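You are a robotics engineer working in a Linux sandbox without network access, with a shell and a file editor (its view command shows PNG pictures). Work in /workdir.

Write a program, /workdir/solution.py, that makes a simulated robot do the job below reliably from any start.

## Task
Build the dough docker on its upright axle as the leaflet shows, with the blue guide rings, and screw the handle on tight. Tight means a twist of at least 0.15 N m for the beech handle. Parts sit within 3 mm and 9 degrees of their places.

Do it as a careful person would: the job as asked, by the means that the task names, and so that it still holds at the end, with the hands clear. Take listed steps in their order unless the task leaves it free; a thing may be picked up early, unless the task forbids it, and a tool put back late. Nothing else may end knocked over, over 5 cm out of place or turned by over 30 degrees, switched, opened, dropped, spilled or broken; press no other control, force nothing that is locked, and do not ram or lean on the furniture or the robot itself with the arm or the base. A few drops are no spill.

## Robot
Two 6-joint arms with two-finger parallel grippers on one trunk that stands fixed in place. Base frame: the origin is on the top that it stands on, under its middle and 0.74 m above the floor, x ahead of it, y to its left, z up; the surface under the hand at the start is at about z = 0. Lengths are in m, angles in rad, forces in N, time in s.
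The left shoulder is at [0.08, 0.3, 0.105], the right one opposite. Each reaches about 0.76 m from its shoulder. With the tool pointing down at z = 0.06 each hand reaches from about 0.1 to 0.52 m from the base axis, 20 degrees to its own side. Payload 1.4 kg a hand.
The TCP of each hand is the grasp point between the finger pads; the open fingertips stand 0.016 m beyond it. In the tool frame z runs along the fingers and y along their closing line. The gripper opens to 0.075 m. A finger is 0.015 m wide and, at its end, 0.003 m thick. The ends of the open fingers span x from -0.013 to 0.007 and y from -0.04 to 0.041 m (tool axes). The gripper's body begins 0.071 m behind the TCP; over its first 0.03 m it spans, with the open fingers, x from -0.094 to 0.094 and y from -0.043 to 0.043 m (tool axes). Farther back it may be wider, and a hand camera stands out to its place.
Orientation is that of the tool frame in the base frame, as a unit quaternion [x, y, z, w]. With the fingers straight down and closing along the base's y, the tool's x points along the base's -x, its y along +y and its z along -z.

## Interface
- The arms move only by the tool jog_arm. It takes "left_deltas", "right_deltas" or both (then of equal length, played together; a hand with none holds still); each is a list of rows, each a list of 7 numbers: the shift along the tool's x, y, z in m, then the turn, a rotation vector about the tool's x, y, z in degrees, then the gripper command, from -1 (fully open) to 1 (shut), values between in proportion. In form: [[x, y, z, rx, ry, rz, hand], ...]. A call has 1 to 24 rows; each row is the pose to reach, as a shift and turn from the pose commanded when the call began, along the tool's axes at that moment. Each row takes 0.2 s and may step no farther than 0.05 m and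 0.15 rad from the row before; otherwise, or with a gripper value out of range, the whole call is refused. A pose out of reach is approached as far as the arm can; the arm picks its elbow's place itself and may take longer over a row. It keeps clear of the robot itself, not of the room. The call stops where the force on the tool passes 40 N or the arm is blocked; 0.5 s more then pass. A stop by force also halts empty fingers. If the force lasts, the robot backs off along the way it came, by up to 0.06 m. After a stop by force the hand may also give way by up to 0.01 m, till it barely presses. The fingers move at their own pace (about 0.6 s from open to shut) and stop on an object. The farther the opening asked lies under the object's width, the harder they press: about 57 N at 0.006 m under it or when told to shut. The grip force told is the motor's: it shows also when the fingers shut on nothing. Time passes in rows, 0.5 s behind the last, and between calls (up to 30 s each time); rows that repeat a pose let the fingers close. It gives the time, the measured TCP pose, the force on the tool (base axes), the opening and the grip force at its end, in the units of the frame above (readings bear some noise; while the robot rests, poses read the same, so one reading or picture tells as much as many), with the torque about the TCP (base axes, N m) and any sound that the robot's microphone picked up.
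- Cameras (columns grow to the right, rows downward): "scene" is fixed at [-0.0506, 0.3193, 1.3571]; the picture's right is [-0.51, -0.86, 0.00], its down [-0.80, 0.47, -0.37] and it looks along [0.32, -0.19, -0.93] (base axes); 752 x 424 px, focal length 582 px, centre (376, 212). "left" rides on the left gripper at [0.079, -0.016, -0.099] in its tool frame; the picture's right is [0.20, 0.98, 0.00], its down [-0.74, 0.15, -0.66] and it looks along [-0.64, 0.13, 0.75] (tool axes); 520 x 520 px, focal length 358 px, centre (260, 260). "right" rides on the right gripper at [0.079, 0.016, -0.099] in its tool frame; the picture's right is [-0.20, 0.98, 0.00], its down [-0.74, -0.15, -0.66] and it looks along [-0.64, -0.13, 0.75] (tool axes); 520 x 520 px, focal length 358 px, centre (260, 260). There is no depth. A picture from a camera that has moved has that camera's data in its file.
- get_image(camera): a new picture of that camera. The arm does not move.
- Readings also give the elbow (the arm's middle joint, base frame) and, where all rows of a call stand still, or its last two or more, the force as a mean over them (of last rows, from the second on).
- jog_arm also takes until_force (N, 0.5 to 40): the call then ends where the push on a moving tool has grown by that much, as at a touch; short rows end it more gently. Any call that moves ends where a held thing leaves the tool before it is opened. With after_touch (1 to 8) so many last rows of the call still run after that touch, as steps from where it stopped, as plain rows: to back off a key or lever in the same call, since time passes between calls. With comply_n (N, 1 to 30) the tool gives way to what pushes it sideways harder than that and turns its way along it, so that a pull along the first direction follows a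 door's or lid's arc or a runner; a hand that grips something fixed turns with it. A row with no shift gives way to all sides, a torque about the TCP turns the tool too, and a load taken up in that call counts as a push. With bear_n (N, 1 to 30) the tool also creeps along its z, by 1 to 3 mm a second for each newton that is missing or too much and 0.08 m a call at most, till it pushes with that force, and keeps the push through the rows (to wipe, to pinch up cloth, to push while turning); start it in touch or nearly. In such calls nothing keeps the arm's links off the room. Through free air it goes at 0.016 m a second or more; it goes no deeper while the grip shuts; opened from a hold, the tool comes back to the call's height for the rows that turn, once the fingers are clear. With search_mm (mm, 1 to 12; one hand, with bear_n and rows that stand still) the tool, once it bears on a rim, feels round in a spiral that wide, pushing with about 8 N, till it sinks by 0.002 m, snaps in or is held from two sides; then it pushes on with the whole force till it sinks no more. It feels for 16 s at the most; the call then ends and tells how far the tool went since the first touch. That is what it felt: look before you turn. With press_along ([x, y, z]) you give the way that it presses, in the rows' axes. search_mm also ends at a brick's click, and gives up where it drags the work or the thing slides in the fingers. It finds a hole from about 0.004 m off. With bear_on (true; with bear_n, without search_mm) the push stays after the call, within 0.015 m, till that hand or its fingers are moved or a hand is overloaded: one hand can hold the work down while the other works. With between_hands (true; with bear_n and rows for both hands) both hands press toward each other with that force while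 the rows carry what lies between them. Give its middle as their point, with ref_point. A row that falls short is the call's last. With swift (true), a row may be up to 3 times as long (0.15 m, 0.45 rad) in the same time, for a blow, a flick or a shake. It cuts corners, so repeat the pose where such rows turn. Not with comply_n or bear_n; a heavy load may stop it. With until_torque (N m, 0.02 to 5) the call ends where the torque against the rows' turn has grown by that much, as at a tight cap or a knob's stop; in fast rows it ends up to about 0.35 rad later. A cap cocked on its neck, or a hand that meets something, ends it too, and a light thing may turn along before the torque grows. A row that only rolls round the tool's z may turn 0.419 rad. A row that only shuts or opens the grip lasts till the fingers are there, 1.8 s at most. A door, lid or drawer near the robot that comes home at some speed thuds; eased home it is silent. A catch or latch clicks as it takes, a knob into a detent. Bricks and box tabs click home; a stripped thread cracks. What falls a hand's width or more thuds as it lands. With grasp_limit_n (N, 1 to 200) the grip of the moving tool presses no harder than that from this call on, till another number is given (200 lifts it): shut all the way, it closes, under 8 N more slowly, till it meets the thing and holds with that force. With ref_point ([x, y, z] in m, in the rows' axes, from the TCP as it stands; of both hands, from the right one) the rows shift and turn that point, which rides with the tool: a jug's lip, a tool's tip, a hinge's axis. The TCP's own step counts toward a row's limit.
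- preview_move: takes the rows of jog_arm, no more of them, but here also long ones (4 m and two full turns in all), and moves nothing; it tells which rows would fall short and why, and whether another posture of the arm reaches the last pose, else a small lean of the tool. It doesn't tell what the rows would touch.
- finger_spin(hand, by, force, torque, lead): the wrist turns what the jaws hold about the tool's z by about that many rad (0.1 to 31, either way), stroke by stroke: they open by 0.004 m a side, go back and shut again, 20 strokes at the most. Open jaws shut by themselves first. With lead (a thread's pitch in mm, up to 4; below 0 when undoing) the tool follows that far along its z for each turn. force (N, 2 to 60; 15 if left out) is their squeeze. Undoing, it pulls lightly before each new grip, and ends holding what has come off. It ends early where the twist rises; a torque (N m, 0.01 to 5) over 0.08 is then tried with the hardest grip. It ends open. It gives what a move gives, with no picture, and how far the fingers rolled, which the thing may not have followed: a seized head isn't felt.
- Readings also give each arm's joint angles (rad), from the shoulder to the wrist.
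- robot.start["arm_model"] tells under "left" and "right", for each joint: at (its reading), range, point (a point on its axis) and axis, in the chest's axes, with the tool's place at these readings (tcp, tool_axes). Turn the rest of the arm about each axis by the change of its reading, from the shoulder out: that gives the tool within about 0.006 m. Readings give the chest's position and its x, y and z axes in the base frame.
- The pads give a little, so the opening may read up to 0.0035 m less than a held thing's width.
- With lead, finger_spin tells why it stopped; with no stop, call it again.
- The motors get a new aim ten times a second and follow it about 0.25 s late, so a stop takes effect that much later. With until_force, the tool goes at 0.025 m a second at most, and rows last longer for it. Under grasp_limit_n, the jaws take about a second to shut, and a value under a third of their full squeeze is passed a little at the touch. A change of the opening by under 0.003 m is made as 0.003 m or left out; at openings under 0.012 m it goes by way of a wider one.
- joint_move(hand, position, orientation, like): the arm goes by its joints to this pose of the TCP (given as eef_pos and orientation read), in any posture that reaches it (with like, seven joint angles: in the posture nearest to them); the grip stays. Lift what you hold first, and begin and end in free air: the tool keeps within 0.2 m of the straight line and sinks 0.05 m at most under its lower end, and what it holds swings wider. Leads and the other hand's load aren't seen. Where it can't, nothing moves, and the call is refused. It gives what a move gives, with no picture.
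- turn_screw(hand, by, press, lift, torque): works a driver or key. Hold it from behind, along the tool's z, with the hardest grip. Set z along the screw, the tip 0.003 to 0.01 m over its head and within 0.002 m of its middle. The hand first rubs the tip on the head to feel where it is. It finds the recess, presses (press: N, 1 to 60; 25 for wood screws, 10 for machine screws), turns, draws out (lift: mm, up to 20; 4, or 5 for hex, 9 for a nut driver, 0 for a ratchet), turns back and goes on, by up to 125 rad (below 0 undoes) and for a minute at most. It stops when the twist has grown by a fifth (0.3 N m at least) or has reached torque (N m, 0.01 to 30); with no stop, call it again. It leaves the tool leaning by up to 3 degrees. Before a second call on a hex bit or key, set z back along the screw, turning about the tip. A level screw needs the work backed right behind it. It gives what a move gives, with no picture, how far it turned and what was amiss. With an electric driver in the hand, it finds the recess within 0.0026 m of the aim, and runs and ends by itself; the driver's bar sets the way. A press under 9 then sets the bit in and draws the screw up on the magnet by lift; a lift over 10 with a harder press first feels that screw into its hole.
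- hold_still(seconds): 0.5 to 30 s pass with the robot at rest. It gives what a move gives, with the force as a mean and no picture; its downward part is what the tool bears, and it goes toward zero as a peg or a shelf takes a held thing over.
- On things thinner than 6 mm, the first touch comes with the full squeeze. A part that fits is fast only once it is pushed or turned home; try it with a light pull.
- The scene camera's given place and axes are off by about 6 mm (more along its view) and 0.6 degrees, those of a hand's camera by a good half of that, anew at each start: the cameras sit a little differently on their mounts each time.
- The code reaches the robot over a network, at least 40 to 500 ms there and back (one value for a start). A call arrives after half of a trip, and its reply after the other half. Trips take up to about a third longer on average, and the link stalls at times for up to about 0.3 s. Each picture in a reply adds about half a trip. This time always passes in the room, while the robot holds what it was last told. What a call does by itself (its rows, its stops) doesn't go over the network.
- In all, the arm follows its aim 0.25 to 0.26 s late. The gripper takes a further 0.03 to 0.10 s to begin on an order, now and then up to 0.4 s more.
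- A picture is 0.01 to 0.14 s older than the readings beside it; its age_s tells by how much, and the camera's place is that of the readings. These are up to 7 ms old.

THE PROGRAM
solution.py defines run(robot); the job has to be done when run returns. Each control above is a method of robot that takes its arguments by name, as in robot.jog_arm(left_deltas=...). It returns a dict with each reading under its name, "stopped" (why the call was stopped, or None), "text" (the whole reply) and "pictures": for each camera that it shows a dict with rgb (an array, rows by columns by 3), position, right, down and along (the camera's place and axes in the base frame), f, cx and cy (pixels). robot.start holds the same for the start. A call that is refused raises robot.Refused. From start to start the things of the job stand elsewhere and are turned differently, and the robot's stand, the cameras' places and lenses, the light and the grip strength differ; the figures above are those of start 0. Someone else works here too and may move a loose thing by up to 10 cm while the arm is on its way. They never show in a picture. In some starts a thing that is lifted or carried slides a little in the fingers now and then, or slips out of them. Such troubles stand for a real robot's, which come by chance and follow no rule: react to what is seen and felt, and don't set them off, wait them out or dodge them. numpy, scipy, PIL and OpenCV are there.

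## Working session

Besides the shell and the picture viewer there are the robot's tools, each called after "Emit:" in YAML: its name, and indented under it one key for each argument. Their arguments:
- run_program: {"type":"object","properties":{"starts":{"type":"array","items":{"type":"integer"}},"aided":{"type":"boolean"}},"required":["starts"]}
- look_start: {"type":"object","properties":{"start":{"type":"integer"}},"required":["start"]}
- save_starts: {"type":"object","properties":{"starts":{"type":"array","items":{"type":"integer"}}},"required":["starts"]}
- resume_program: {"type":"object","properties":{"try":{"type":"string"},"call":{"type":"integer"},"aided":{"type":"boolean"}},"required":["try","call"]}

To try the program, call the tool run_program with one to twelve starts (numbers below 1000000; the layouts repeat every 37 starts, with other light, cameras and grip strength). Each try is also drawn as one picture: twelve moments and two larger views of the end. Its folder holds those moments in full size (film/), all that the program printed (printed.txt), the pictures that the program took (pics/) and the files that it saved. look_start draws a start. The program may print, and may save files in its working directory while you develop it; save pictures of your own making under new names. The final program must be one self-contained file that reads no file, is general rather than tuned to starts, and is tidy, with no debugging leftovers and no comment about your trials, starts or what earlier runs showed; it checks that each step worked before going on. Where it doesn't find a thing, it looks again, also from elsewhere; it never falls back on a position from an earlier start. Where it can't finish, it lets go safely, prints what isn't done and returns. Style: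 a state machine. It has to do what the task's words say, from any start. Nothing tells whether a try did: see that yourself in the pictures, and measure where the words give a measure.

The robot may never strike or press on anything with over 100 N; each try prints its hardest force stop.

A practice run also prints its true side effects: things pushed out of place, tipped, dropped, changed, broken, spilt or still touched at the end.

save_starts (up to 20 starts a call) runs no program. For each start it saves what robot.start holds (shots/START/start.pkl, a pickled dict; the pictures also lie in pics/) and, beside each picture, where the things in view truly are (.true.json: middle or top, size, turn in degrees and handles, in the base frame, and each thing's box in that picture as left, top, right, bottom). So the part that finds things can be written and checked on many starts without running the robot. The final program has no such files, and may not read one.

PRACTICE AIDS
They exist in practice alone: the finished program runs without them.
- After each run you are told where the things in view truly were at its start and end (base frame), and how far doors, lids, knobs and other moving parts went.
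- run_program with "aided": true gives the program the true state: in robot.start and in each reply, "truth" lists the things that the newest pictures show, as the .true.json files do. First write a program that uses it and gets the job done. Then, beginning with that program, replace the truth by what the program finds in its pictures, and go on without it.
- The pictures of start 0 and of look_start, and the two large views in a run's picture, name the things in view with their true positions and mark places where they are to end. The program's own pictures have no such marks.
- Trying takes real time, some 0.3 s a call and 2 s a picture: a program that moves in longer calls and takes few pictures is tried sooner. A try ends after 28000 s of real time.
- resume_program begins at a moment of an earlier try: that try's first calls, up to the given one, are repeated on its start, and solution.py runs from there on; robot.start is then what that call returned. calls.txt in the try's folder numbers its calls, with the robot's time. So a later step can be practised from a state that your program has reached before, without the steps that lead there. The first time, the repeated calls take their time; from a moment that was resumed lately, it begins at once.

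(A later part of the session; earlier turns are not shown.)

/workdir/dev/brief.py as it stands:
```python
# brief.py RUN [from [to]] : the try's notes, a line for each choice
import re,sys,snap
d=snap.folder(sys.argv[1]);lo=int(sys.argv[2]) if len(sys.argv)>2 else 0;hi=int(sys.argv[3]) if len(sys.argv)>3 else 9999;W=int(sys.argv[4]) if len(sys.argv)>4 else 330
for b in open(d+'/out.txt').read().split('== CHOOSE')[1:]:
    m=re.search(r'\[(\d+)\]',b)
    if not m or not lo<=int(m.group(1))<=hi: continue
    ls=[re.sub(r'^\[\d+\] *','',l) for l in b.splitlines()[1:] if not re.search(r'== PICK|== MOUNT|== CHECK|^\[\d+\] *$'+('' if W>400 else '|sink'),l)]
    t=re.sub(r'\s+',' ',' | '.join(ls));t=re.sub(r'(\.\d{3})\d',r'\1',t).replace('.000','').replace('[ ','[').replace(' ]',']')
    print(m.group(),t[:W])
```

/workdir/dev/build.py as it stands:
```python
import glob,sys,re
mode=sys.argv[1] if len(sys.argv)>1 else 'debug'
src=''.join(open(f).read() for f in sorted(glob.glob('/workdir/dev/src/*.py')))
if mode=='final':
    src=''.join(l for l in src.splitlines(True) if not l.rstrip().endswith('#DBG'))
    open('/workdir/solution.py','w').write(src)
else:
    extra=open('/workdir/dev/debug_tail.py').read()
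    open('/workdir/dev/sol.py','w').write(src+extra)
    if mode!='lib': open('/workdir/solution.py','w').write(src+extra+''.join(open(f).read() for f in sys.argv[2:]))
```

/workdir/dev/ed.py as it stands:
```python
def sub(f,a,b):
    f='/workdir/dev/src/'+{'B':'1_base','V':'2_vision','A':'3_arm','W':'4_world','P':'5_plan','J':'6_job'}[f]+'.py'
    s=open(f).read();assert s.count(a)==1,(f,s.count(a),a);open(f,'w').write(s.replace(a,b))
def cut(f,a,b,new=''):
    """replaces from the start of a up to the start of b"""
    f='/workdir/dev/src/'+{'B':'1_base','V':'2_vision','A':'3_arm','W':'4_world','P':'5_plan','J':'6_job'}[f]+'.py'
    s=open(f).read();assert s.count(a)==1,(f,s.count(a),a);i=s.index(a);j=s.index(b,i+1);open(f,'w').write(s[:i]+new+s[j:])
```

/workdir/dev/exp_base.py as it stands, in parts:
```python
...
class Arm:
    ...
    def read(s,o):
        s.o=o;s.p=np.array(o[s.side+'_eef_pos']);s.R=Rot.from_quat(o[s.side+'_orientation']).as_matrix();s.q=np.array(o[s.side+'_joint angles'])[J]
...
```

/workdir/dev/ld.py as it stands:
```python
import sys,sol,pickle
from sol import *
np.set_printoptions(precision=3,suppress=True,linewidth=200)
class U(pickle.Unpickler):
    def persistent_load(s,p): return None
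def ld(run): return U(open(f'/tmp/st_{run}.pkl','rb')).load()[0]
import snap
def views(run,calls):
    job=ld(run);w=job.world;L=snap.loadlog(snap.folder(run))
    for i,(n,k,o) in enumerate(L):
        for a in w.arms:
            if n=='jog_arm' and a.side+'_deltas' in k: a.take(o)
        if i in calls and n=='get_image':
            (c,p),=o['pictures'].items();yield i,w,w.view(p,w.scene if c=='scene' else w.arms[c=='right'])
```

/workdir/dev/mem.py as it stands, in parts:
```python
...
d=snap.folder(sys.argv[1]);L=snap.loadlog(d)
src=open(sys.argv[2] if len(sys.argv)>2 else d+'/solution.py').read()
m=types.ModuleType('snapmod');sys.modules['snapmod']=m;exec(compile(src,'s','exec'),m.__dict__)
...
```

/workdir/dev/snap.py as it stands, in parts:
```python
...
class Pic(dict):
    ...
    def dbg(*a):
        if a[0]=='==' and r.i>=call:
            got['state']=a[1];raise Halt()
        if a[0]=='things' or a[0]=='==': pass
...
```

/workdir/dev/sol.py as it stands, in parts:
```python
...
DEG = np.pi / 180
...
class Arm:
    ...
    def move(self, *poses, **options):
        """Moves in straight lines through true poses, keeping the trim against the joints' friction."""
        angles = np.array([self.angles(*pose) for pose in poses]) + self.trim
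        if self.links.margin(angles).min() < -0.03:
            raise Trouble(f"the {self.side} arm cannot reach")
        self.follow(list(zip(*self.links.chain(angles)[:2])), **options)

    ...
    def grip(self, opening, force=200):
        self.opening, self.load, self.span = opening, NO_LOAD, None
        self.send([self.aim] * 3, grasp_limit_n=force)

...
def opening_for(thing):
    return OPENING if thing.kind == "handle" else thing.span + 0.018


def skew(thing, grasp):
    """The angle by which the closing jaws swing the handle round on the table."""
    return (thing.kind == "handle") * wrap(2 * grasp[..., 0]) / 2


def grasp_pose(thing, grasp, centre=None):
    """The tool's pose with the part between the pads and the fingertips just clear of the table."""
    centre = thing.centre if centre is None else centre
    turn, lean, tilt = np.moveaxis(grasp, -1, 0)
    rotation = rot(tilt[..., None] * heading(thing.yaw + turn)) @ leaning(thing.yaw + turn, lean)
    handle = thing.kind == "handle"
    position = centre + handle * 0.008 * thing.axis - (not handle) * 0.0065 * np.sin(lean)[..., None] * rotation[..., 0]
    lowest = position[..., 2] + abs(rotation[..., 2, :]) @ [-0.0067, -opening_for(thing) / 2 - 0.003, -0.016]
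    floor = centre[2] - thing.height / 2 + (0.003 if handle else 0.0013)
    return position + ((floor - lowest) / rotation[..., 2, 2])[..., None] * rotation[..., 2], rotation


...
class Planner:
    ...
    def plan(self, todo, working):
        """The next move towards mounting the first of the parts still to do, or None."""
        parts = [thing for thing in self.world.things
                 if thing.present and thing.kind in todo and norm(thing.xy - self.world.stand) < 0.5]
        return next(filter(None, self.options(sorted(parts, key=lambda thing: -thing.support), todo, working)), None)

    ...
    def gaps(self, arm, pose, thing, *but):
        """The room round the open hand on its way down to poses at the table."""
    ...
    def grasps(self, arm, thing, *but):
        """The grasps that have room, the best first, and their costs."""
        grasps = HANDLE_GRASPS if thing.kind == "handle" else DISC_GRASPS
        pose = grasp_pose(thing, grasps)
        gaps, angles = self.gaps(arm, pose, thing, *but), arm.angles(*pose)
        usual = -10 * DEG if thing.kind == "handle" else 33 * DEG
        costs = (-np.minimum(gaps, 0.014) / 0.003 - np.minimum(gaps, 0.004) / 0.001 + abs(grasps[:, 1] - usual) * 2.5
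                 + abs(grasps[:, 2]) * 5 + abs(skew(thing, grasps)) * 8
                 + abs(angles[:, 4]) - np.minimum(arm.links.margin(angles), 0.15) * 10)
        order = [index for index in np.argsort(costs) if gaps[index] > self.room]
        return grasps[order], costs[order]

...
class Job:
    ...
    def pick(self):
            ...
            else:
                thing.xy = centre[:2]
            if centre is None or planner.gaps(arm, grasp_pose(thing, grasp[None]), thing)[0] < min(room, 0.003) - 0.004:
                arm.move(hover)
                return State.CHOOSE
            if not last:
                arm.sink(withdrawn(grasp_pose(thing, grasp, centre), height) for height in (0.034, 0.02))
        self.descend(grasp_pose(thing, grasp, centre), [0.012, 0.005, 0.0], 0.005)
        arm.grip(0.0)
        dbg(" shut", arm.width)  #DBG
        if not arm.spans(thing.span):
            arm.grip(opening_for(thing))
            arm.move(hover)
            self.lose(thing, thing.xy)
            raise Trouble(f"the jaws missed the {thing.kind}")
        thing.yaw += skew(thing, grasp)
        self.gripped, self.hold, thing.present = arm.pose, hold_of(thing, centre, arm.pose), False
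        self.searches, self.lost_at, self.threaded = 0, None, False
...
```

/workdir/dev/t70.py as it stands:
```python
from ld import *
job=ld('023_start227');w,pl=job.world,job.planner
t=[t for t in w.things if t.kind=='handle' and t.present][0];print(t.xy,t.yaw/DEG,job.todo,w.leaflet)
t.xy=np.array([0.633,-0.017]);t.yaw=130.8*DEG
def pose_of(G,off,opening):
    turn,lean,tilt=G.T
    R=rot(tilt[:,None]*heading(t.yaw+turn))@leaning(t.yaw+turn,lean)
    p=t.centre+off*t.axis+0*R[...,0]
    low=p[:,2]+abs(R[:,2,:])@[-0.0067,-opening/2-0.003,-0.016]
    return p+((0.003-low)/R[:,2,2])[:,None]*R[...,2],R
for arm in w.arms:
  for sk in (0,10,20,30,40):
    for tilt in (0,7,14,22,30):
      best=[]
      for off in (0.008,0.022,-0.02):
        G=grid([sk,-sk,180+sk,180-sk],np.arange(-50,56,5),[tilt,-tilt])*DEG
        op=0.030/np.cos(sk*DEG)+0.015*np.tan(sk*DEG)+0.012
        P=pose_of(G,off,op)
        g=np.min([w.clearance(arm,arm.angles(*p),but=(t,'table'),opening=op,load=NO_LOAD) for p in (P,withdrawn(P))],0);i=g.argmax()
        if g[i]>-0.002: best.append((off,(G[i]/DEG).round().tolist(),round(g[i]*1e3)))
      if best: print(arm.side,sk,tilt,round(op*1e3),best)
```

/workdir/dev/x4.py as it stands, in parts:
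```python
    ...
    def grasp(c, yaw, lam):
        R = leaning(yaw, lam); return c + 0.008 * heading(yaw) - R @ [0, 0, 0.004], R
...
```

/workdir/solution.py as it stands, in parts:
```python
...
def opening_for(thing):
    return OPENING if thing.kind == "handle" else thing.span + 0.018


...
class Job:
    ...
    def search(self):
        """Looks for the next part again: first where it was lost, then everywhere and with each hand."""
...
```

```bash
cd /workdir/dev; sed -i "s/t=\[t for t in w.things if t.kind=='handle' and t.present\]\[0\]/t=[t for t in w.things if t.kind=='handle'][-1];t.present=True/" t70.py; python t70.py
```

```text
[ 0.633 -0.017] 130.8 ['handle', 'screwing'] [0.364 0.186 0.78 ]
left 20 14 49 [(0.008, [200.0, 45.0, 14.0], 1), (0.022, [200.0, 45.0, 14.0], 0)]
left 20 22 49 [(0.008, [200.0, 45.0, 22.0], 6), (0.022, [200.0, 45.0, 22.0], 5), (-0.02, [200.0, 50.0, 22.0], 0)]
left 20 30 49 [(0.008, [200.0, 45.0, 30.0], 11), (0.022, [200.0, 45.0, 30.0], 10), (-0.02, [200.0, 50.0, 30.0], 2)]
left 30 0 55 [(0.008, [210.0, 50.0, 0.0], -1)]
left 30 7 55 [(0.008, [210.0, 50.0, 7.0], 1), (0.022, [210.0, 45.0, 7.0], 3)]
left 30 14 55 [(0.008, [210.0, 50.0, 14.0], 2), (0.022, [210.0, 45.0, 14.0], 12)]
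left 30 22 55 [(0.008, [210.0, 50.0, 22.0], 3), (0.022, [210.0, 45.0, 22.0], 15)]
left 30 30 55 [(0.008, [210.0, 50.0, 30.0], 3), (0.022, [210.0, 50.0, 30.0], 3)]
left 40 0 64 [(0.008, [220.0, 50.0, 0.0], -1), (0.022, [220.0, 45.0, 0.0], 2)]
left 40 7 64 [(0.008, [220.0, 45.0, -7.0], 4), (0.022, [220.0, 50.0, 7.0], 1)]
left 40 14 64 [(0.022, [220.0, 50.0, 14.0], 3), (-0.02, [220.0, 50.0, -14.0], 10)]
left 40 22 64 [(0.022, [220.0, 50.0, 22.0], 4), (-0.02, [220.0, 55.0, -22.0], -1)]
right 0 30 42 [(0.008, [0.0, 5.0, -30.0], 18), (0.022, [0.0, 10.0, -30.0], 13), (-0.02, [0.0, 0.0, -30.0], 21)]
right 10 30 45 [(0.008, [-10.0, 15.0, -30.0], 23), (0.022, [-10.0, 20.0, -30.0], 24), (-0.02, [10.0, -5.0, -30.0], 20)]
right 20 22 49 [(0.008, [200.0, 30.0, 22.0], 1), (0.022, [200.0, 30.0, 22.0], 0)]
right 20 30 49 [(0.008, [-20.0, 25.0, -30.0], 24), (0.022, [-20.0, 25.0, -30.0], 24), (-0.02, [200.0, 20.0, 30.0], 24)]
right 30 14 55 [(0.008, [210.0, 40.0, 14.0], 3), (0.022, [210.0, 40.0, 14.0], 2), (-0.02, [210.0, 40.0, 14.0], 5)]
right 30 22 55 [(0.008, [210.0, 30.0, 22.0], 23), (0.022, [210.0, 30.0, 22.0], 22), (-0.02, [210.0, 35.0, 22.0], 21)]
right 30 30 55 [(0.008, [210.0, 25.0, 30.0], 24), (0.022, [210.0, 25.0, 30.0], 24), (-0.02, [210.0, 25.0, 30.0], 24)]
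right 40 0 64 [(0.008, [220.0, 50.0, 0.0], 0), (0.022, [220.0, 50.0, 0.0], -2), (-0.02, [220.0, 50.0, 0.0], 0)]
right 40 7 64 [(0.008, [220.0, 45.0, 7.0], 13), (0.022, [220.0, 45.0, 7.0], 12), (-0.02, [220.0, 45.0, 7.0], 16)]
right 40 14 64 [(0.008, [220.0, 40.0, 14.0], 25), (0.022, [220.0, 40.0, 14.0], 24), (-0.02, [220.0, 40.0, 14.0], 26)]
right 40 22 64 [(0.008, [220.0, 30.0, 22.0], 26), (0.022, [220.0, 30.0, 22.0], 26), (-0.02, [220.0, 35.0, 22.0], 26)]
right 40 30 64 [(0.008, [220.0, 25.0, 30.0], 24), (0.022, [220.0, 25.0, 30.0], 24), (-0.02, [-40.0, 25.0, -30.0], 24)]
```

```bash
cd /workdir/dev; python - <<'EOF'
import glob,re
for f in sorted(glob.glob('/workdir/runs/0*/out.txt')):
    s=open(f).read()
    for b in s.split('== CHOOSE')[1:]:
        m=re.search(r'plan (\w+) handle \[([^]]*)\] \[([^]]*)\] (\S+) (\S+)',b)
        if not m: continue
        g=[float(x) for x in m.group(3).split()]
        if len(g)==3 and (abs(g[2])>0 or g[0] not in (0,180)):
            sh=re.search(r'shut (\S+)',b);tr=re.findall(r'TROUBLE (.*)',b)
            full='OPENING if thing.kind == "handle"' in open(f.replace('out.txt','solution.py')).read()
            print(f.split('/')[3],m.group(1),g,'detour' if m.group(5)=='None' else '',sh and sh.group(1),'full' if full else '',tr[:1])
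EOF
```

```text
019_start114 left [0.0, 10.0, 12.0]  0.0245  []
019_start143 left [180.0, 30.0, -12.0] detour 0.0246  []
019_start143 right [0.0, -10.0, -24.0]  None  []
019_start143 right [0.0, -20.0, -12.0]  0.0242  []
019_start147 left [0.0, 15.0, -24.0]  0.0274  []
020_start116 right [0.0, 5.0, -36.0]  0.0000  ['the jaws missed the handle']
020_start161 right [0.0, 0.0, -12.0]  0.0248  []
020_start184 left [0.0, 15.0, -24.0]  0.0238  []
021_start116 right [220.0, 45.0, 14.0] detour 0.0241 full []
022_start183 left [180.0, 40.0, -14.0] detour 0.0244 full []
022_start190 right [220.0, 45.0, 14.0] detour None full []
022_start190 right [220.0, 45.0, 7.0] detour None full ['the right arm has no free way']
022_start190 right [220.0, 45.0, 14.0] detour 0.0238 full []
022_start194 left [0.0, 15.0, 14.0]  0.0242 full []
022_start196 right [0.0, -10.0, -14.0]  0.0245 full []
022_start199 right [180.0, 30.0, 14.0] detour 0.0243 full []
022_start201 left [0.0, -10.0, 14.0]  0.0245 full []
022_start208 left [0.0, -10.0, 7.0]  None full []
022_start208 left [0.0, -10.0, 7.0]  None full []
023_start224 left [0.0, 5.0, -7.0]  0.0244 full []
023_start227 right [220.0, 40.0, 14.0] detour 0.0000 full ['the jaws missed the handle']
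023_start239 left [20.0, 5.0, 0.0] detour None full []
023_start239 left [180.0, 0.0, -14.0] detour 0.0243 full []
023_start240 left [0.0, -30.0, -14.0]  0.0245 full []
023_start248 right [0.0, 25.0, -14.0] detour None full []
023_start248 right [0.0, 30.0, -14.0] detour 0.0241 full []
023_start249 left [0.0, 15.0, 14.0]  0.0243 full []
023_start253 right [0.0, -10.0, 7.0]  0.0244 full []
023_start256 right [0.0, 5.0, 7.0]  0.0242 full []
```

```bash
cd /workdir/dev; cat > e2.py <<'EOF'
from ed import *
sub('P','def grasp_pose(thing, grasp, centre=None):','def grasp_pose(thing, grasp, centre=None, opening=None):')
sub('P','    centre = thing.centre if centre is None else centre\n','    centre, opening = thing.centre if centre is None else centre, opening or opening_for(thing)\n')
sub('P','[-0.0067, -opening_for(thing) / 2 - 0.003, -0.016]','[-0.0067, -opening / 2 - 0.003, -0.016]')
sub('P','''abs(grasps[:, 2]) * 5 + abs(skew(thing, grasps)) * 8
''','''abs(grasps[:, 2]) * 5 + abs(skew(thing, grasps)) * (8 + 4 * (grasps[:, 2] / (10 * DEG)) ** 2)
''')
sub('J','''        arm.grip(0.0)
        dbg(" shut"''','''        if grasp[2]:
            # The raised finger of a tilted hand would ride over the part, unless the hand sinks as the jaws narrow.
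            arm.grip(thing.span + 0.014)
            arm.move(grasp_pose(thing, grasp, centre, arm.opening))
        arm.grip(0.0)
        dbg(" shut"''')
EOF
python e2.py; python build.py lib; cat > t71.py <<'EOF'
from ld import *
job=ld('023_start227');w,pl=job.world,job.planner
t=[t for t in w.things if t.kind=='handle'][-1];t.present=True;pl.blocked=[]
for dx in (0,0.004,0.008,0.012):
    t.xy=np.array([0.633+dx,-0.017]);t.yaw=130.8*DEG
    p=pl.plan(['handle'],job.arm);print(p and (p.arm.side,p.grasp/DEG,p.place,pl.gaps(p.arm,grasp_pose(t,p.grasp[None]),t)))
EOF
python t71.py; cat resume.py; OMP_NUM_THREADS=2 timeout 500 python snap.py 023_start227 340 | tail -2; grep -n "CHOOSE" /workdir/runs/023_start227/out.txt | sed -n 9,14p
```

```text
('right', array([220.,  45.,   7.]), array([ 0.19 , -0.   ,  2.094]), array([0.014]))
('right', array([220.,  45.,   7.]), array([ 0.19 , -0.   ,  2.094]), array([0.011]))
('right', array([220.,  45.,   7.]), array([ 0.19 , -0.   ,  2.094]), array([0.008]))
('right', array([220.,  45.,   7.]), array([ 0.19 , -0.   ,  2.094]), array([0.006]))


def experiment(robot):
    import shutil
    shutil.copy('/workdir/dev/state.pkl', 'state_in.pkl')
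    class U(pickle.Unpickler):
        def find_class(s, mod, name): return globals()[name] if mod == 'snapmod' else super().find_class(mod, name)
        def persistent_load(s, p): return robot
    job, state = U(open('state_in.pkl', 'rb')).load()
    fresh = Job(robot)
    for old, new in [(job, fresh), (job.world, fresh.world), *zip(job.world.arms, fresh.world.arms)]:
        for k, v in new.__dict__.items():
            old.__dict__.setdefault(k, v)
    job.run(State[state])
state CHECK after call 345 ['collar', 'handle', 'screwing']
166:[296] == CHOOSE ['blue ring']
182:[322] == CHOOSE ['collar']
199:[349] == CHOOSE ['handle']
211:[367] == CHOOSE ['handle']
214:[370] == CHOOSE ['handle']
217:[372] == CHOOSE ['handle']
```

```bash
cd /workdir/dev; python build.py debug resume.py
```

```text
(no output)
```

Emit:
resume_program:
  try: "023_start227"
  call: 345

```text
start 227: the program ran to its end; ended at 896 s after 250 calls; force stops 0; side effects: none; picture: runs/024_start227/film.png
truly, at the start (base frame, m): blue guide ring middle [0.147, 0.027, 0.006], turned 100.0 degrees; white studded wheel middle [0.43, -0.328, 0.007], turned -9.0 degrees; black spacer middle [0.301, 0.098, 0.006], turned -8.0 degrees; white studded wheel middle [0.524, -0.168, 0.007], turned -59.0 degrees; black spacer middle [0.251, 0.063, 0.006], turned 161.0 degrees; white studded wheel middle [0.235, -0.251, 0.007], turned 178.0 degrees; black spacer middle [0.356, 0.04, 0.006], turned -86.0 degrees; white studded wheel middle [0.278, -0.028, 0.007], turned -44.0 degrees; blue guide ring middle [0.587, -0.056, 0.006], turned -135.0 degrees; brass collar middle [0.544, -0.002, 0.005], turned 177.0 degrees; beech handle middle [0.63, -0.012, 0.015], turned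 131.0 degrees; dough docker leaflet middle [0.426, 0.256, 0.133], turned -45.0 degrees; red guide ring middle [0.223, 0.18, 0.006], turned 135.0 degrees; docker axle middle [0.371, -0.081, 0.108], turned -45.0 degrees; black mustard pot middle [0.598, -0.435, 0.021], turned 45.0 degrees; red guide ring middle [0.608, -0.141, 0.006], turned 135.0 degrees
truly, at the end (base frame, m): blue guide ring middle [0.372, -0.081, 0.082], turned 57.0 degrees; white studded wheel middle [0.371, -0.082, 0.12], turned 27.0 degrees; white studded wheel middle [0.371, -0.081, 0.095], turned -42.0 degrees; white studded wheel middle [0.371, -0.081, 0.144], turned -81.0 degrees; blue guide ring middle [0.371, -0.081, 0.182], turned -123.0 degrees; beech handle middle [0.371, -0.081, 0.236], turned 96.0 degrees; dough docker leaflet middle [0.426, 0.256, 0.133], turned -45.0 degrees
The handle took 4.2 turns and a twist of 0.46 N m.
The docker is built and its handle is tight.
```

```bash
cd /workdir/dev; python build.py debug; python brief.py 024_start227 0 9999 420 | cut -c1-420; echo; for r in /workdir/runs/02[23]_*; do t=$(grep -c TROUBLE $r/out.txt); l=$(grep -c LOST $r/out.txt); s=$(grep -c "== SEARCH" $r/out.txt); p=$(grep -c " peck" $r/out.txt); d=$(grep " plan " $r/out.txt | grep -vc "None$"); echo -n "$(basename $r) T$t L$l S$s P$p D$d | "; done; echo; grep -h TROUBLE /workdir/runs/02[23]_*/out.txt
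```

```text
[4] plan right handle [0.632 -0.016] [220. 45. 7.] 3.400 None [0.19 -0. 2.094] | handle [0.635 -0.019 133.2] 0.899 | handle [1. 1. 0.7 0.5 0.5] | sink [0.5 1.2 2.1] | handle [0.9 1. 0.7 0.4 0.5] | sink [0.5 -1. -0.3] | shut 0.024 | == LAY ['handle'] | sink [-0.5 -1. -1.8] | sink [-0.3 -1.1 -1.7]
[30] plan left handle [0.19 -0.] [0. -5. 0.] -9.900 -0.886 None | handle [0.185 0.003 296.1] 0.971
[38] plan left handle [0.185 0.003] [0. -5. 0.] -9.900 -0.886 None | handle [0.186 0.008 297.2] 0.991
[43] plan left handle [0.186 0.008] [0. -5. 0.] -9.900 -0.886 None | handle [0.184 0.001 293.7] 0.932
[47] plan left handle [0.184 0.001] [0. -5. 0.] -9.900 -0.886 None | handle [0.185 0.002 294.3] 0.965 | handle [1. 0.9 0.7 1. 1.] | sink [1.1 -0.5 -0.3] | handle [1. 0.9 0.7 0.9 1.] | sink [-0.1 -0.3 -0.3] | shut 0.027 | sink [1.5 0.3 1.6] | tip [0. 0.] None | sink [-0. -0.7 -5.2] | peck [0. 8.] [-5.4 -0. -8.5] | sink [-2.2 1.5 -5.1] | peck [0. 0.] [-4.2 -0.6 -8.6] | sink [-0.3 -0. -5.1] | peck [-1.6 0.] [-3.9 0.8 -8

022_start183 T0 L0 S0 P13 D2 | 022_start187 T2 L0 S0 P16 D3 | 022_start189 T0 L2 S0 P13 D0 | 022_start190 T1 L1 S1 P12 D3 | 022_start193 T0 L0 S0 P13 D0 | 022_start194 T0 L0 S0 P12 D0 | 022_start196 T0 L0 S0 P13 D0 | 022_start197 T1 L0 S0 P12 D0 | 022_start199 T0 L0 S0 P12 D1 | 022_start201 T0 L0 S0 P12 D1 | 022_start204 T0 L0 S25 P9 D1 | 022_start208 T0 L0 S0 P14 D1 | 023_start224 T0 L0 S0 P14 D1 | 023_start227 T1 L1 S25 P10 D1 | 023_start239 T0 L0 S0 P14 D2 | 023_start240 T0 L0 S0 P13 D0 | 023_start241 T0 L0 S0 P13 D1 | 023_start242 T0 L0 S0 P14 D0 | 023_start247 T0 L0 S0 P14 D0 | 023_start248 T0 L2 S2 P12 D4 | 023_start249 T0 L0 S0 P12 D0 | 023_start252 T0 L0 S0 P12 D0 | 023_start253 T1 L1 S0 P12 D1 | 023_start256 T0 L0 S0 P12 D0 | 
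[271] TROUBLE the left arm fell short
[279] TROUBLE the left arm fell short
[343] TROUBLE the right arm has no free way
[317] TROUBLE the left hand does not get down to the table
[364] TROUBLE the jaws missed the handle
[373] TROUBLE the right arm has no free way
```

```bash
cd /workdir/dev; cat src/2_vision.py; cat build.py
```

```text
# ---------------------------------------------------------------- pictures

def ramp(value, zero, one):
    return np.clip((value - zero) / (one - zero), 0, 1)


class View:
    """One picture, with the calibrated place of its camera and a mask of what the robot hides."""

    def __init__(self, picture, camera):
        self.camera = camera
        self.rgb = picture["rgb"]
        self.f, self.centre = picture["f"], np.array([picture["cx"], picture["cy"]])
        axes = np.array([picture["right"], picture["down"], picture["along"]]).T
        self.reading = camera.reading(np.array(picture["position"]), rot(rotvec(axes)))
        self.size = np.array(self.rgb.shape[1::-1])
        self.hidden = np.zeros(self.rgb.shape[:2], np.uint8)
        self.sightings = []
        self.update()

    def update(self):
        position, axes = self.camera.place(self.reading[None], self.camera.errors)
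        self.position, self.axes = position[0], axes[0]

    def project(self, points):
        local = (points - self.position) @ self.axes
        return local[..., :2] / np.maximum(local[..., 2:], 1e-3) * self.f + self.centre

    def ray(self, pixel):
        flat = (pixel - self.centre) / self.f
        return unit(np.concatenate([flat, np.ones_like(flat[..., :1])], -1)) @ self.axes.T

    def at_height(self, pixel, z):
        ray = self.ray(pixel)
        return self.position + ray * (z - self.position[2]) / np.minimum(ray[..., 2:], -1e-3)

    def pixels(self, points):
        """Rows and columns of the points, and whether each lies in the free part of the picture."""
        pixel = self.project(points)
        index = np.clip(pixel, 0, self.size - 1).astype(int)
        where = index[..., 1], index[..., 0]
        return where, (pixel > 2).all(-1) & (pixel < self.size - 2).all(-1) & (self.hidden[where] == 0)

    def hide_spheres(self, centres, radii):
        depth = (centres - self.position) @ self.axes[:, 2]
        for pixel, z, radius in zip(self.project(centres), depth, radii):
            if z > 1.5 * radius:
                cv2.circle(self.hidden, np.round(pixel).astype(int).tolist(), int(self.f * radius / z), 1, -1)

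    def classify(self):
        """Rates each pixel for each colour, measured against the wood of the table top."""
        logs = np.log(cv2.GaussianBlur(self.rgb.astype(np.float32), (0, 0), 0.6) + 4)
        red, green, blue = logs.transpose(2, 0, 1)
        tones = np.stack([logs.mean(2), red - blue, green - (red + blue) / 2], -1)
        where, free = self.pixels(grid(np.arange(0.1, 0.55, 0.01), np.arange(-0.4, 0.7, 0.01), [0.0]))
        wood = tones[where][free]
        wood = wood[(wood[:, 1] > 0.22) & (wood[:, 1] < 0.7)]
        if len(wood) > 150 or (self.camera.wood is None and len(wood)):
            self.camera.wood = np.median(wood, 0)
        if self.camera.wood is None:
            self.camera.wood = np.median(tones, (0, 1))
        light, warm, lime = (tones - self.camera.wood).transpose(2, 0, 1)
        grey = ramp(warm, -0.08, -0.18) * ramp(warm, -0.75, -0.6)
        colours = {
            "table": ramp(abs(warm), 0.16, 0.09) * ramp(abs(lime), 0.09, 0.05) * ramp(light, -0.8, -0.55),
            "blue": ramp(warm, -0.55, -0.85),
            "red": ramp(lime, -0.18, -0.36),
            "white": grey * ramp(light, -0.02, 0.16),
            "grey": grey,
            "dark": ramp(light, -0.3, -0.6) * ramp(warm, 0.1, -0.05) * ramp(warm, -0.8, -0.6),
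            "brass": ramp(warm + 2 * lime, 0.3, 0.6) * ramp(lime, -0.02, 0.04),
            "beech": ramp(warm, 0.05, 0.13) * ramp(warm, 0.6, 0.45) * ramp(abs(lime), 0.14, 0.08),
        }
        self.colours = {name: (255 * value).astype(np.uint8) for name, value in colours.items()}

    def shed(self, *colours):
        """Frees the memory of the ratings that are not needed any more."""
        self.colours = {name: value for name, value in self.colours.items() if name not in colours}

    def tones(self):
        """Lightness and warmth, in which steel and beech stand out from the table."""
        return np.log(self.rgb.astype(np.float32) + 4) @ np.float32([[15, 15, 15], [90, 0, -90]]).T

    def steepness(self, points):
        return np.clip(-unit(points - self.position)[..., 2], 0, 1)

    def share(self, colour, points):
        """The mean rating for a colour over the visible points, and the share that is visible."""
        where, free = self.pixels(points)
        return (self.colours[colour][where] * free).sum(-1) / 255 / np.maximum(free.sum(-1), 1), free.mean(-1)


def profiles(image, pixels, normals, offsets):
    places = (pixels[:, None] + normals[:, None] * offsets[:, None] - 0.5).astype(np.float32)
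    return cv2.remap(image, places[..., 0], places[..., 1], cv2.INTER_CUBIC, borderMode=cv2.BORDER_REPLICATE)


def find_edges(image, pixels, normals, reach):
    """Offset and strength of the best edge on each normal: a fall, or in colour pictures any change."""
    offsets = np.arange(-reach - 1, reach + 1.01, 0.5)
    values = profiles(image, pixels, normals, offsets)
    fall, offsets = values[:, :-2] - values[:, 2:], offsets[1:-1]
    if fall.ndim == 3:
        fall = norm(fall)
    best = np.clip(np.argmax(fall * np.exp(-0.5 * (offsets / reach) ** 2), 1), 1, len(offsets) - 2)
    before, peak, after = (fall[np.arange(len(best)), best + step] for step in (-1, 0, 1))
    shift = np.clip(0.5 * (before - after) / np.minimum(before - 2 * peak + after, -1e-6), -1, 1)
    return offsets[best] + 0.5 * shift, peak


def outward(view, points, tangents, away):
    """Picture normals of a curve in space, signed like the directions 'away'."""
    pixels = view.project(points)
    along = unit(view.project(points + 1e-4 * tangents) - pixels)
    normals = np.stack([along[:, 1], -along[:, 0]], 1)
    return normals * np.sign((normals * (view.project(points + 1e-4 * away) - pixels)).sum(1))[:, None]


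def silhouette(view, points, count=72):
    """Evenly spaced points on the outline of a convex body, with their outward picture normals."""
    pixels = view.project(points)
    hull = cv2.convexHull(pixels.astype(np.float32), returnPoints=False)[:, 0]
    hull = np.append(hull, hull[0])
    run = np.append(0, np.cumsum(norm(np.diff(pixels[hull], axis=0))))
    steps = np.linspace(0, run[-1], count, endpoint=False)
    points = np.stack([np.interp(steps, run, points[hull, i]) for i in range(3)], 1)
    return points, outward(view, points, unit(np.roll(points, -1, 0) - np.roll(points, 1, 0)), points - points.mean(0))


def disc_outline(view, kind, centre):
    """The edges by which a level disc is measured: a wheel's upper face and bore, otherwise the silhouette."""
    disc = DISCS[kind]
    if kind == "wheel":
        away = np.vstack([circle(1, count=60), -circle(1, count=24)])
        points = centre + away * np.repeat([disc.radius, -BORE], [60, 24])[:, None] + UP * disc.height / 2
        return points, outward(view, points, np.cross(UP, away), away)
    rims = [circle(disc.radius - inset, side * (disc.height / 2 - 0.001 + inset), 60)
            for side in (1, -1) for inset in (0, 0.001)]
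    return silhouette(view, centre + np.vstack(rims))


Fit = namedtuple("Fit", "centre quality")


def fit_outline(view, image, outline, centre, moves, reaches):
    """Moves an upright body till its outline lies on the picture's edges.

    Each row of moves is one standard deviation of a shift and a turn that the body may make.
    The quality is the share of the visible outline that ends on a clear edge.
    """
    amounts, start, axis = np.zeros(len(moves)), centre, UP
    for reach in reaches:
        points, normals = outline(centre, axis)
        free = view.pixels(points)[1]
        if free.mean() < 0.3:
            return Fit(centre, 0.0)
        points, normals = points[free], normals[free]
        pixels = view.project(points)
        offsets, strength = find_edges(image, pixels, normals, reach)
        moved = points + 1e-3 * (moves[:, None, :3] + np.cross(moves[:, None, 3:], points - centre))
        slopes = 1e3 * ((view.project(moved) - pixels) * normals).sum(-1).T
        weights = trust = np.clip(strength / max(np.median(strength), 3.0), 0, 1.2) ** 2
        for _ in range(5):
            weighted = slopes.T * weights
            step = np.linalg.solve(weighted @ slopes + np.eye(len(moves)), weighted @ offsets - amounts)
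            misses = offsets - slopes @ step
            weights = trust / (1 + (misses / (0.3 * reach)) ** 2)
        amounts += step
        centre, axis = start + amounts @ moves[:, :3], rot(amounts @ moves[:, 3:]) @ UP
    return Fit(centre, float(np.mean((abs(misses) < 0.8) & (strength > 5))))


# Where a point of known height is seen, how far off it looks and by what share that may be wrong.
Sighting = namedtuple("Sighting", "view kind z pixel distance vagueness")


def lobes(blob):
    """The middles and areas of the round lobes of a blob, for shadows join things that lie close together."""
    corner = blob.min((0, 1)) - 1
    filled = cv2.fillPoly(np.zeros(np.ptp(blob, axis=(0, 1))[::-1] + 3, np.uint8), [blob - corner], 1)
    depth = cv2.GaussianBlur(cv2.distanceTransform(filled, cv2.DIST_L2, 5), (0, 0), 1)
    peaks = np.argwhere((depth == cv2.dilate(depth, np.ones((13, 13)))) & (depth > 5))
    return [(corner + [col + 0.5, row + 0.5], np.pi * (depth[row, col] + 1) ** 2) for row, col in peaks[:30]]


def sight_discs(view):
    """Finds the discs that lie flat on the table."""
    found = []
    for kind, disc in DISCS.items():
        mask = ((view.colours[disc.colour] > 110) & (view.hidden == 0)).astype(np.uint8)
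        mask = cv2.morphologyEx(mask, cv2.MORPH_CLOSE, np.ones((3, 3), np.uint8))
        for blob in cv2.findContours(mask, cv2.RETR_EXTERNAL, cv2.CHAIN_APPROX_SIMPLE)[0]:
            moments = cv2.moments(cv2.convexHull(blob))
            if len(blob) < 5 or moments["m00"] < 8:
                continue
            whole = sight_disc(view, kind, np.array([moments["m10"], moments["m01"]]) / moments["m00"] + 0.5, moments["m00"])
            for sighting in [whole] if whole else [sight_disc(view, kind, *lobe) for lobe in lobes(blob)]:
                if sighting and all(norm(sighting.pixel - other.pixel) > 3 for other in found):
                    found.append(sighting)
    return found


def sight_disc(view, kind, pixel, area):
    """Checks a blob for the size, outline and surroundings of a disc on the table."""
    disc = DISCS[kind]
    if view.ray(pixel)[2] > -0.25:
        return None
    centre = view.at_height(pixel, disc.height * (0.8 if kind == "wheel" else 0.5))
    centre[2] = disc.height / 2
    points = disc_outline(view, kind, centre)[0]
    outline = view.project(points).astype(np.float32)
    if not 0.3 < area / cv2.contourArea(cv2.convexHull(outline)) < 2.6 or view.pixels(points)[1].mean() < 0.85:
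        return None
    distance, width = norm(centre - view.position), np.ptp(outline, axis=0).max()
    moves = np.hstack([np.diag([0.01, 0.01, 0.05 * distance]) @ turn_onto(UP, view.ray(pixel)).T, np.zeros((3, 3))])
    fit = fit_disc(view, kind, centre, moves, (2 + round(width / 10), 2 + round(width / 40), 1.5, 1.5))
    pixel, ranged = view.project(fit.centre), norm(fit.centre - view.position)
    around = view.share("table", centre * [1, 1, 0] + circle(disc.span / 2 + 0.012, count=24))[0]
    inside = view.share(disc.colour, fit.centre + circle(0.75 * disc.radius, 0.4 * disc.height))[0]
    bored = kind != "wheel" or view.share("white", fit.centre + circle(0.3 * BORE, disc.height / 2))[0] < 0.5
    if fit.quality > 0.6 and abs(np.log(ranged / distance)) < 0.16 and around > 0.45 and inside > 0.35 and bored:
        return Sighting(view, kind, disc.height / 2, pixel, ranged, 0.005 + 0.3 * ranged / view.f / disc.radius)
    return None


def fit_disc(view, kind, centre, moves, reaches):
    image = view.rgb @ np.float32(DISCS[kind].feature)
    return fit_outline(view, image, lambda centre, _: disc_outline(view, kind, centre), centre, moves, reaches)


def axle_outline(view, tip, axis, length):
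    """Both sides of the axle's upper end and the crown of its tip."""
    side = unit(np.cross(axis, tip - view.position))
    depths = np.append(np.linspace(0.002, 0.011, 8), np.linspace(0.016, max(length, 0.017), 24))
    away = np.repeat([side, -side], len(depths), 0)
    depths = np.tile(depths, 2)[:, None]
    points = tip - axis * depths + away * np.where(depths < TIP_Z - SHOULDER_Z, TIP_RADIUS, SHAFT_RADIUS)
    rims = np.vstack([circle(TIP_RADIUS - 0.001, 0, 24), circle(TIP_RADIUS, -0.001, 24), circle(TIP_RADIUS, -0.008, 24)])
    crown, normals = silhouette(view, tip + rims, 40)
    top = np.argsort(normals @ (view.project(tip - 0.001 * axis) - view.project(tip)))[:10]
    return np.vstack([points, crown[top]]), np.vstack([outward(view, points, axis, away), normals[top]])


def sight_tip(view, tip, length, reach):
    """Finds the axle's tip within a reach of where it is expected; length is how much of the axle is bare."""
    points, normals = axle_outline(view, tip, UP, length)
    if view.pixels(points)[1].mean() < 0.85 or view.steepness(tip) > 0.85:
        return None
    distance = norm(tip - view.position)
    image = view.tones()
    across = unit(np.cross(UP, tip - view.position))
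    along = unit(np.cross(tip - view.position, across))
    best = tip
    for direction, span, groups in ((across, reach, [slice(0, 32), slice(32, 64)]),
                                    (along, 0.6 * reach, [slice(0, 8), slice(32, 40), slice(64, 69), slice(69, 74)])):
        shifts = np.arange(-span, span, 0.4 * distance / view.f)[:, None] * direction
        pixels = view.project(points + (best - tip) + shifts[:, None]).reshape(-1, 2)
        values = profiles(image, pixels, np.tile(normals, (len(shifts), 1)), np.array([-1.0, 1.0]))
        change = np.tanh(norm(values[:, 0] - values[:, 1]) / 10).reshape(len(shifts), -1)
        best = best + shifts[np.prod([change[:, group].mean(1) for group in groups], 0).argmax()]
    moves = np.array([[*0.001 * across, 0, 0, 0], [*0.001 * along, 0, 0, 0], [*0.02 * (tip - view.position), 0, 0, 0],
                      [0, 0, 0, *0.02 * np.cross(UP, across)]])
    fit = fit_outline(view, image, lambda *pose: axle_outline(view, *pose, length), best, moves, (2, 1.5, 1.5))
    return Sighting(view, "tip", TIP_Z, view.project(fit.centre), distance, 1.0) if fit.quality > 0.65 else None


def match(views, template, places):
    """Rates places (x, y, yaw) on the table, from 0 to 1, by how well the views show a template's coloured points."""
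    turns, rating = rot(places[:, 2:] * UP), np.ones(len(places))
    for colour, points in template:
        points = points @ turns.transpose(0, 2, 1) + places[:, None] * [1, 1, 0]
        shares, seen = np.transpose([view.share(colour, points) for view in views], (1, 0, 2))
        seen = seen * [view.steepness(points[:, 0]) ** 3 for view in views]
        rating *= 0.03 + (shares * seen).sum(0) / (seen.sum(0) + 0.05)
    return rating ** (1 / len(template))


def best_match(views, template, places, step):
    """The best of the places, refined on ever finer grids round it, and its rating."""
    best = places[np.argmax(match(views, template, places))]
    for scale in (0.5, 0.2, 0.08):
        places = best + grid(*[np.arange(-2, 3)] * 3) * step * scale
        ratings = match(views, template, places)
        best = places[ratings > ratings.max() - 0.003].mean(0)
    return best, ratings.max()


STAND = [("dark", np.vstack([circle(0.022, 0.05, 8), circle(0.026, 0.02, 8)])),
         ("dark", circle(0.036, 0.005, 8)),
         ("beech", circle(0.006, 0.058, 4)),
         ("grey", circle(0.009, SEAT_Z - 0.002, 6)),
         ("table", circle(0.08, 0.0, 12))]
SQUARE = np.array([point for point in grid(*[np.linspace(-1, 1, 7)] * 2, [0.0]) if abs(point).max() == 1])
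PLATE = [("grey", SQUARE * [0.038, 0.048, 0] + 0.004 * UP), ("table", SQUARE * [0.043, 0.053, 0] + 0.003 * UP)]
LEAFLET = [("white", grid([0.003], np.linspace(-0.2, 0.2, 11), [0.006])),
           ("table", grid([-0.008], np.linspace(-0.2, 0.2, 11), [0.0])),
           ("white", np.array([[LEAFLET_SLOPE * z, y, z] for y in (-0.2, 0.2) for z in (0.02, 0.05, 0.1, 0.2)])),
           ("table", grid([0.0, 0.008], [-0.223, 0.223], [0.0]))]
HANDLE = [("beech", grid([-0.015, -0.005, 0.005], [-0.008, 0, 0.008], [0.018])),
          ("beech", grid([0.015, 0.024, 0.032], [-0.008, 0, 0.008], [0.018])),
          ("grey", np.array([[-0.032, y, z] for y, z in [(0, 0.029), (-0.01, 0.025), (0.01, 0.025)]])),
          ("table", grid([-0.03, -0.01, 0.01, 0.03], [-0.022, 0.022], [0.015])),
          ("table", grid([-0.05, 0.05], [-0.007, 0.007], [0.015]))]
import glob,sys,re
mode=sys.argv[1] if len(sys.argv)>1 else 'debug'
src=''.join(open(f).read() for f in sorted(glob.glob('/workdir/dev/src/*.py')))
if mode=='final':
    src=''.join(l for l in src.splitlines(True) if not l.rstrip().endswith('#DBG'))
    open('/workdir/solution.py','w').write(src)
else:
    extra=open('/workdir/dev/debug_tail.py').read()
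    open('/workdir/dev/sol.py','w').write(src+extra)
    if mode!='lib': open('/workdir/solution.py','w').write(src+extra+''.join(open(f).read() for f in sys.argv[2:]))
```

```bash
cd /workdir/dev; grep -E " peck| tip|stroke" /workdir/runs/024_start227/out.txt | cut -c1-150 | head -20; echo ---187; python brief.py 022_start187 255 300 700; echo ---197; python brief.py 022_start197 295 335 700; echo ---253; python brief.py 023_start253 355 400 500; echo ---248; grep -n "LOST" /workdir/runs/023_start248/out.txt
```

```text
[66]  tip [0. 0.] None
[71]  peck [0. 8.] [-5.4 -0.  -8.5]
[76]  peck [0. 0.] [-4.2 -0.6 -8.6]
[81]  peck [-1.6  0. ] [-3.9  0.8 -8.7]
[86]  peck [1.6 0. ] [-2.8  0.5 -2.8]
[90] strokes left 75.0000 9.4275 120.0000
[103]  stroke 120 [ 3.3  1.6 -0.5] [27.8, (27.8, 0.09), (27.8, 0.09), (27.8, 0.14), (27.8, 0.12), (27.8, 0.06), (27.8, 0.15), (27.8, 0.1), (27.8, 0.08
[115]  stroke 240 [2.5 0.8 0.8] [27.8, (27.8, 0.08), (27.8, 0.11), (27.8, 0.09), (27.8, 0.12), (27.8, 0.09), (27.8, 0.14), (27.8, 0.14), (27.8, 0.1)]
[127]  stroke 360 [ 3.6  1.9 -0. ] [27.8, (27.8, 0.09), (27.8, 0.09), (27.8, 0.09), (27.8, 0.13), (27.8, 0.11), (27.8, 0.09), (27.8, 0.13), (27.8, 0.1
[139]  stroke 480 [2.6 1.7 1.3] [27.8, (27.8, 0.08), (27.8, 0.12), (27.8, 0.08), (27.8, 0.1), (27.8, 0.14), (27.8, 0.14), (27.8, 0.14), (27.8, 0.14)]
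[151]  stroke 600 [3.9 2.3 2.5] [27.8, (27.8, 0.13), (27.8, 0.13), (27.8, 0.12), (27.8, 0.14), (27.8, 0.1), (27.8, 0.1), (27.8, 0.11), (27.8, 0.06)]
[163]  stroke 720 [ 3.4  1.7 -0. ] [28.1, (27.8, 0.09), (27.8, 0.11), (27.8, 0.1), (27.8, 0.13), (27.8, 0.12), (27.8, 0.09), (27.8, 0.08), (27.8, 0.08
[175]  stroke 840 [3.  2.4 0.8] [27.8, (27.8, -0.01), (27.8, 0.05), (27.8, 0.12), (27.8, 0.1), (27.8, 0.09), (27.8, 0.11), (27.8, 0.09), (27.8, 0.11)]
[187]  stroke 960 [2.2 1.1 4.5] [28.1, (27.8, 0.1), (27.8, 0.06), (27.8, 0.13), (27.8, 0.13), (27.8, 0.09), (27.8, 0.15), (27.8, 0.1), (27.8, 0.1)]
[199]  stroke 1080 [3.4 1.2 1. ] [27.8, (27.8, 0.08), (27.8, 0.09), (27.8, 0.08), (27.8, 0.13), (27.8, 0.13), (27.8, 0.09), (27.8, 0.1), (27.8, 0.08)]
[211]  stroke 1200 [2.6 1.9 4.4] [27.8, (27.8, 0.1), (27.8, 0.1), (27.8, 0.13), (27.8, 0.13), (27.8, 0.15), (27.8, 0.15), (27.8, 0.07), (27.8, -0.06)]
[223]  stroke 1320 [2.2 1.3 1.4] [27.8, (27.8, 0.11), (27.8, 0.09), (27.8, 0.11), (27.8, 0.11), (27.8, 0.15), (27.8, 0.15), (27.8, 0.04), (27.8, 0.14)
[235]  stroke 1440 [1.5 1.1 3.6] [27.8, (27.8, 0.08), (27.8, 0.11), (27.8, 0.1), (27.8, 0.11), (27.8, 0.08), (27.8, 0.15), (27.8, 0.06), (27.0, 0.12)]
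[243]  stroke 1500 [-2.7  3.2  3.5] [25.5, (24.4, 0.1), (24.4, 0.32), (25.2, 0.82), (27.4, 0.56)]
---187
[266] plan left wheel [0.15 0.378] [348. 15. 0.] -0.600 None [0.25 0.57 0.] | TEXT ["left hand out of reach, approached as far as the arm can: row 9 (row 9: the arm would meet the robot's body; short by 0.008 m and 0.017 rad)"] | fit [0.3 0.1 -0.5] 0.881 | TEXT ["left hand out of reach, approached as far as the arm can: row 1 (row 1: the arm would meet the robot's body; short by 0.008 m and 0.0 rad)"] | TROUBLE the left arm fell short | == RECOVER ['wheel']
[274] plan left wheel [0.150 0.379] [348. 15. 0.] 2.300 None [0.25 0.57 0.] | TEXT ["left hand out of reach, approached as far as the arm can: row 4 (row 4: the arm would meet the robot's body; short by 0.012 m and 0.035 rad)"] | fit [0.3 0. -0.4] 0.869 | TEXT ["left hand out of reach, approached as far as the arm can: row 1 (row 1: the arm would meet the robot's body; short by 0.007 m and 0.017 rad)"] | TROUBLE the left arm fell short | == RECOVER ['wheel']
[282] plan left wheel [0.150 0.379] [66. -24. 0.] 2.400 None [0.28 0.54 0.698] | fit [-0.3 -0.9 0.1] 0.690 | sink 0.020 [0.6 -0.6 -0.1] | fit [-0.2 -0.3 -0.2] 0.702 | sink 0 [0.2 0.1 0.] | shut 0.052 | == LAY ['wheel'] | sink 0 [0.4 0.6 -0.4]
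[300] plan left wheel [0.28 0.54] [6. 33. 0.] -10.200 0.395 None | fit [-0.7 -0.9 0.9] 0.904 | sink 0.020 [0.6 -0.9 1.2] | fit [-0.6 -1.2 0.8] 0.797 | sink 0 [-0. 0.3 -0.1] | shut 0.052 | sink 0.022 [0.5 -0.2 -0.5] | tip [0. -1] [-2. -3.] | sink 0.004 [0.8 -0.4 -0.3] | peck [0. -1] [-0.6 -1. 13.] | low [0.6 0.8 0.4] | seat [-0.1 -0.5 -0.1] 0.642 0.875
---197
[308] plan left collar [0.242 -0.269] [282. 36. 0.] -8.800 -0.739 None | fit [-1.5 1.3 0.9] 0.861 | sink 0.020 [-1.9 -0.5 1.7] | fit [-1.6 1.2 2.] 0.875 | sink 0 [-0.1 1.2 -7.1] | TROUBLE the left hand does not get down to the table | == RECOVER ['collar']
[321] plan right collar [0.239 -0.269] [60. 36. 0.] -9.500 0.843 None | fit [1.4 0.2 1.2] 0.652 | sink 0.020 [-0.1 0.2 -1.7] | fit [0.8 -0.7 1.8] 0.694 | sink 0 [-0.2 -0.2 0.7] | shut 0.019 | sink 0.022 [-1.5 -0.4 0.4] | tip [0. -0.672] [-1.8 0.2] | sink 0.004 [-0.2 -0.2 0.4] | peck [0. -0.672] [-0.1 0.1 12.1] | low [-0.3 -0.1 -0.1] | seat [0.3 -0.8 -0.7] 0.777 0.791
---253
[366] plan right handle [0.34 0.15] [0. -15. 0.] -9.700 0.852 None | handle [0.342 0.149 304.629] 0.995 | TROUBLE the right arm has no free way | == RECOVER ['handle']
[376] plan right handle [0.342 0.149] [0. -10. 7.] -9.400 0.852 None | handle [0.341 0.152 305.35] 0.939 | handle [1. 1. 0.7 1. 1.] | sink [0.4 -0.1 -4.2] | handle [1. 1. 0.7 1. 1.] | sink [-1. -0.3 1.] | shut 0.024 | sink [0.3 -0.1 1.] | tip [0. 0.] None | sink [0.5 0.1 -0.2] | peck [0. 8.] [-4.8 0.2 -0.3] | sink [0.3 0.1 -1.2] | peck [0. 0.] [-1.4 -0.1 5.7] | == SCREW ['screwing'] | strokes right 70 108.753 120 | stroke 120 [-3. 2.7 0.7] [24.6, (24.6, 0.05), (24.6, 0.11), (24.6, 0.1), (24.6, 0.1), (
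---248
196:[334] LOST handle [ 0.5649 -0.043 ]
205:[344] LOST handle [ 0.5659 -0.0414]
```

```bash
cd /workdir/dev; sed -n 188,222p /workdir/runs/023_start248/out.txt | cut -c1-140; grep -h "^\[[0-9]*\]  handle \[" /workdir/runs/02[2-4]*/out.txt | sed 's/.*handle//' | sort | uniq -c | sort -k2 | awk '{printf "%s | ",$0}' | tr -s ' '
```

```text
[322]  low [ 0.2 -0.3 -0.4]
[323] == CHECK ['collar']
[325]  seat [-1.3  0.1 -0.7] 0.8472 0.7917
[326] == CHOOSE ['handle']
[326] plan right handle [ 0.5657 -0.0382] [ 0. 30.  0.] -8.2000 None [ 0.22   -0.     -1.0472]
[327] == PICK ['handle']
[332] handle [ 0.5649 -0.043  58.2   ] 1.0003
[334]  handle [0.4 0.9 0.9 0.8 0. ]
[334] LOST handle [ 0.5649 -0.043 ]
[335] == CHOOSE ['handle']
[335] == SEARCH ['handle']
[338] handle [ 0.5686 -0.039  52.5   ] 0.9126
[338] == CHOOSE ['handle']
[338] plan right handle [ 0.5686 -0.039 ] [ 0. 40.  0.] -7.7000 None [ 0.37    0.18   -0.3491]
[338] == PICK ['handle']
[342] handle [ 0.5659 -0.0414 56.3   ] 0.8949
[344]  handle [0.4 1.  0.7 0.7 0. ]
[344] LOST handle [ 0.5659 -0.0414]
[345] == CHOOSE ['handle']
[345] == SEARCH ['handle']
[348] gone spacer [0.4161 0.3968] False
[348] handle [ 0.563  -0.0392 60.    ] 0.9113
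[348] == CHOOSE ['handle']
[348] plan right handle [ 0.563  -0.0392] [  0.  25. -14.] -7.4000 None [ 0.19   -0.     -1.3963]
[348] == PICK ['handle']
[354] handle [ 0.5681 -0.039  55.05  ] 0.9306
[354] == CHOOSE ['handle']
[354] plan right handle [ 0.5681 -0.039 ] [  0.  30. -14.] -7.2000 None [ 0.22   -0.     -1.0472]
[354] == PICK ['handle']
[359] handle [ 0.5658 -0.0398 57.9   ] 0.8454
[361]  handle [0.7 1.  0.7 0.7 0. ]
[363]    sink [ 0.1  0.9 -2.4]
[364]  handle [0.8 1.  0.8 0.6 0.3]
[367]    sink [-0.3 -1.4 -2.8]
[368]    sink [ 0.5 -0.5  1.5]
 1 [0.4 0.9 0.9 0.8 0. ] | 1 [0.4 1. 0.7 0.7 0. ] | 1 [0.6 0.7 1. 0.8 0.5] | 1 [0.7 0.6 0.6 0.8 0.5] | 1 [0.7 1. 0.7 0.7 0. ] | 1 [0.7 1. 1. 1. 1. ] | 1 [0.8 1. 0.8 0.6 0.3] | 1 [0.9 1. 0.7 0.4 0.5] | 1 [0.9 1. 0.9 1. 0.8] | 1 [1. 0.5 0.9 0.3 0. ] | 1 [1. 0.6 1. 0.3 0. ] | 1 [1. 0.8 0.7 1. 1. ] | 1 [1. 0.9 0.7 0.9 1. ] | 3 [1. 0.9 0.7 1. 1. ] | 1 [1. 0.9 0.8 1. 1. ] | 1 [1. 1. 0.3 0.4 0.7] | 1 [1. 1. 0.6 0.6 0.8] | 1 [1. 1. 0.7 0.4 0.6] | 1 [1. 1. 0.7 0.5 0.5] | 1 [1. 1. 0.7 0.8 0.6] | 1 [1. 1. 0.7 0.9 1. ] | 14 [1. 1. 0.7 1. 1. ] | 4 [1. 1. 0.8 1. 1. ] | 3 [1. 1. 0.9 1. 1. ] | 1 [1. 1. 1. 0.5 0.1] | 1 [1. 1. 1. 0.5 0.5] | 1 [1. 1. 1. 1. 0.5] | 2 [1. 1. 1. 1. 0.8] | 1 [1. 1. 1. 1. 0.9] | 14 [1. 1. 1. 1. 1.] | 
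```

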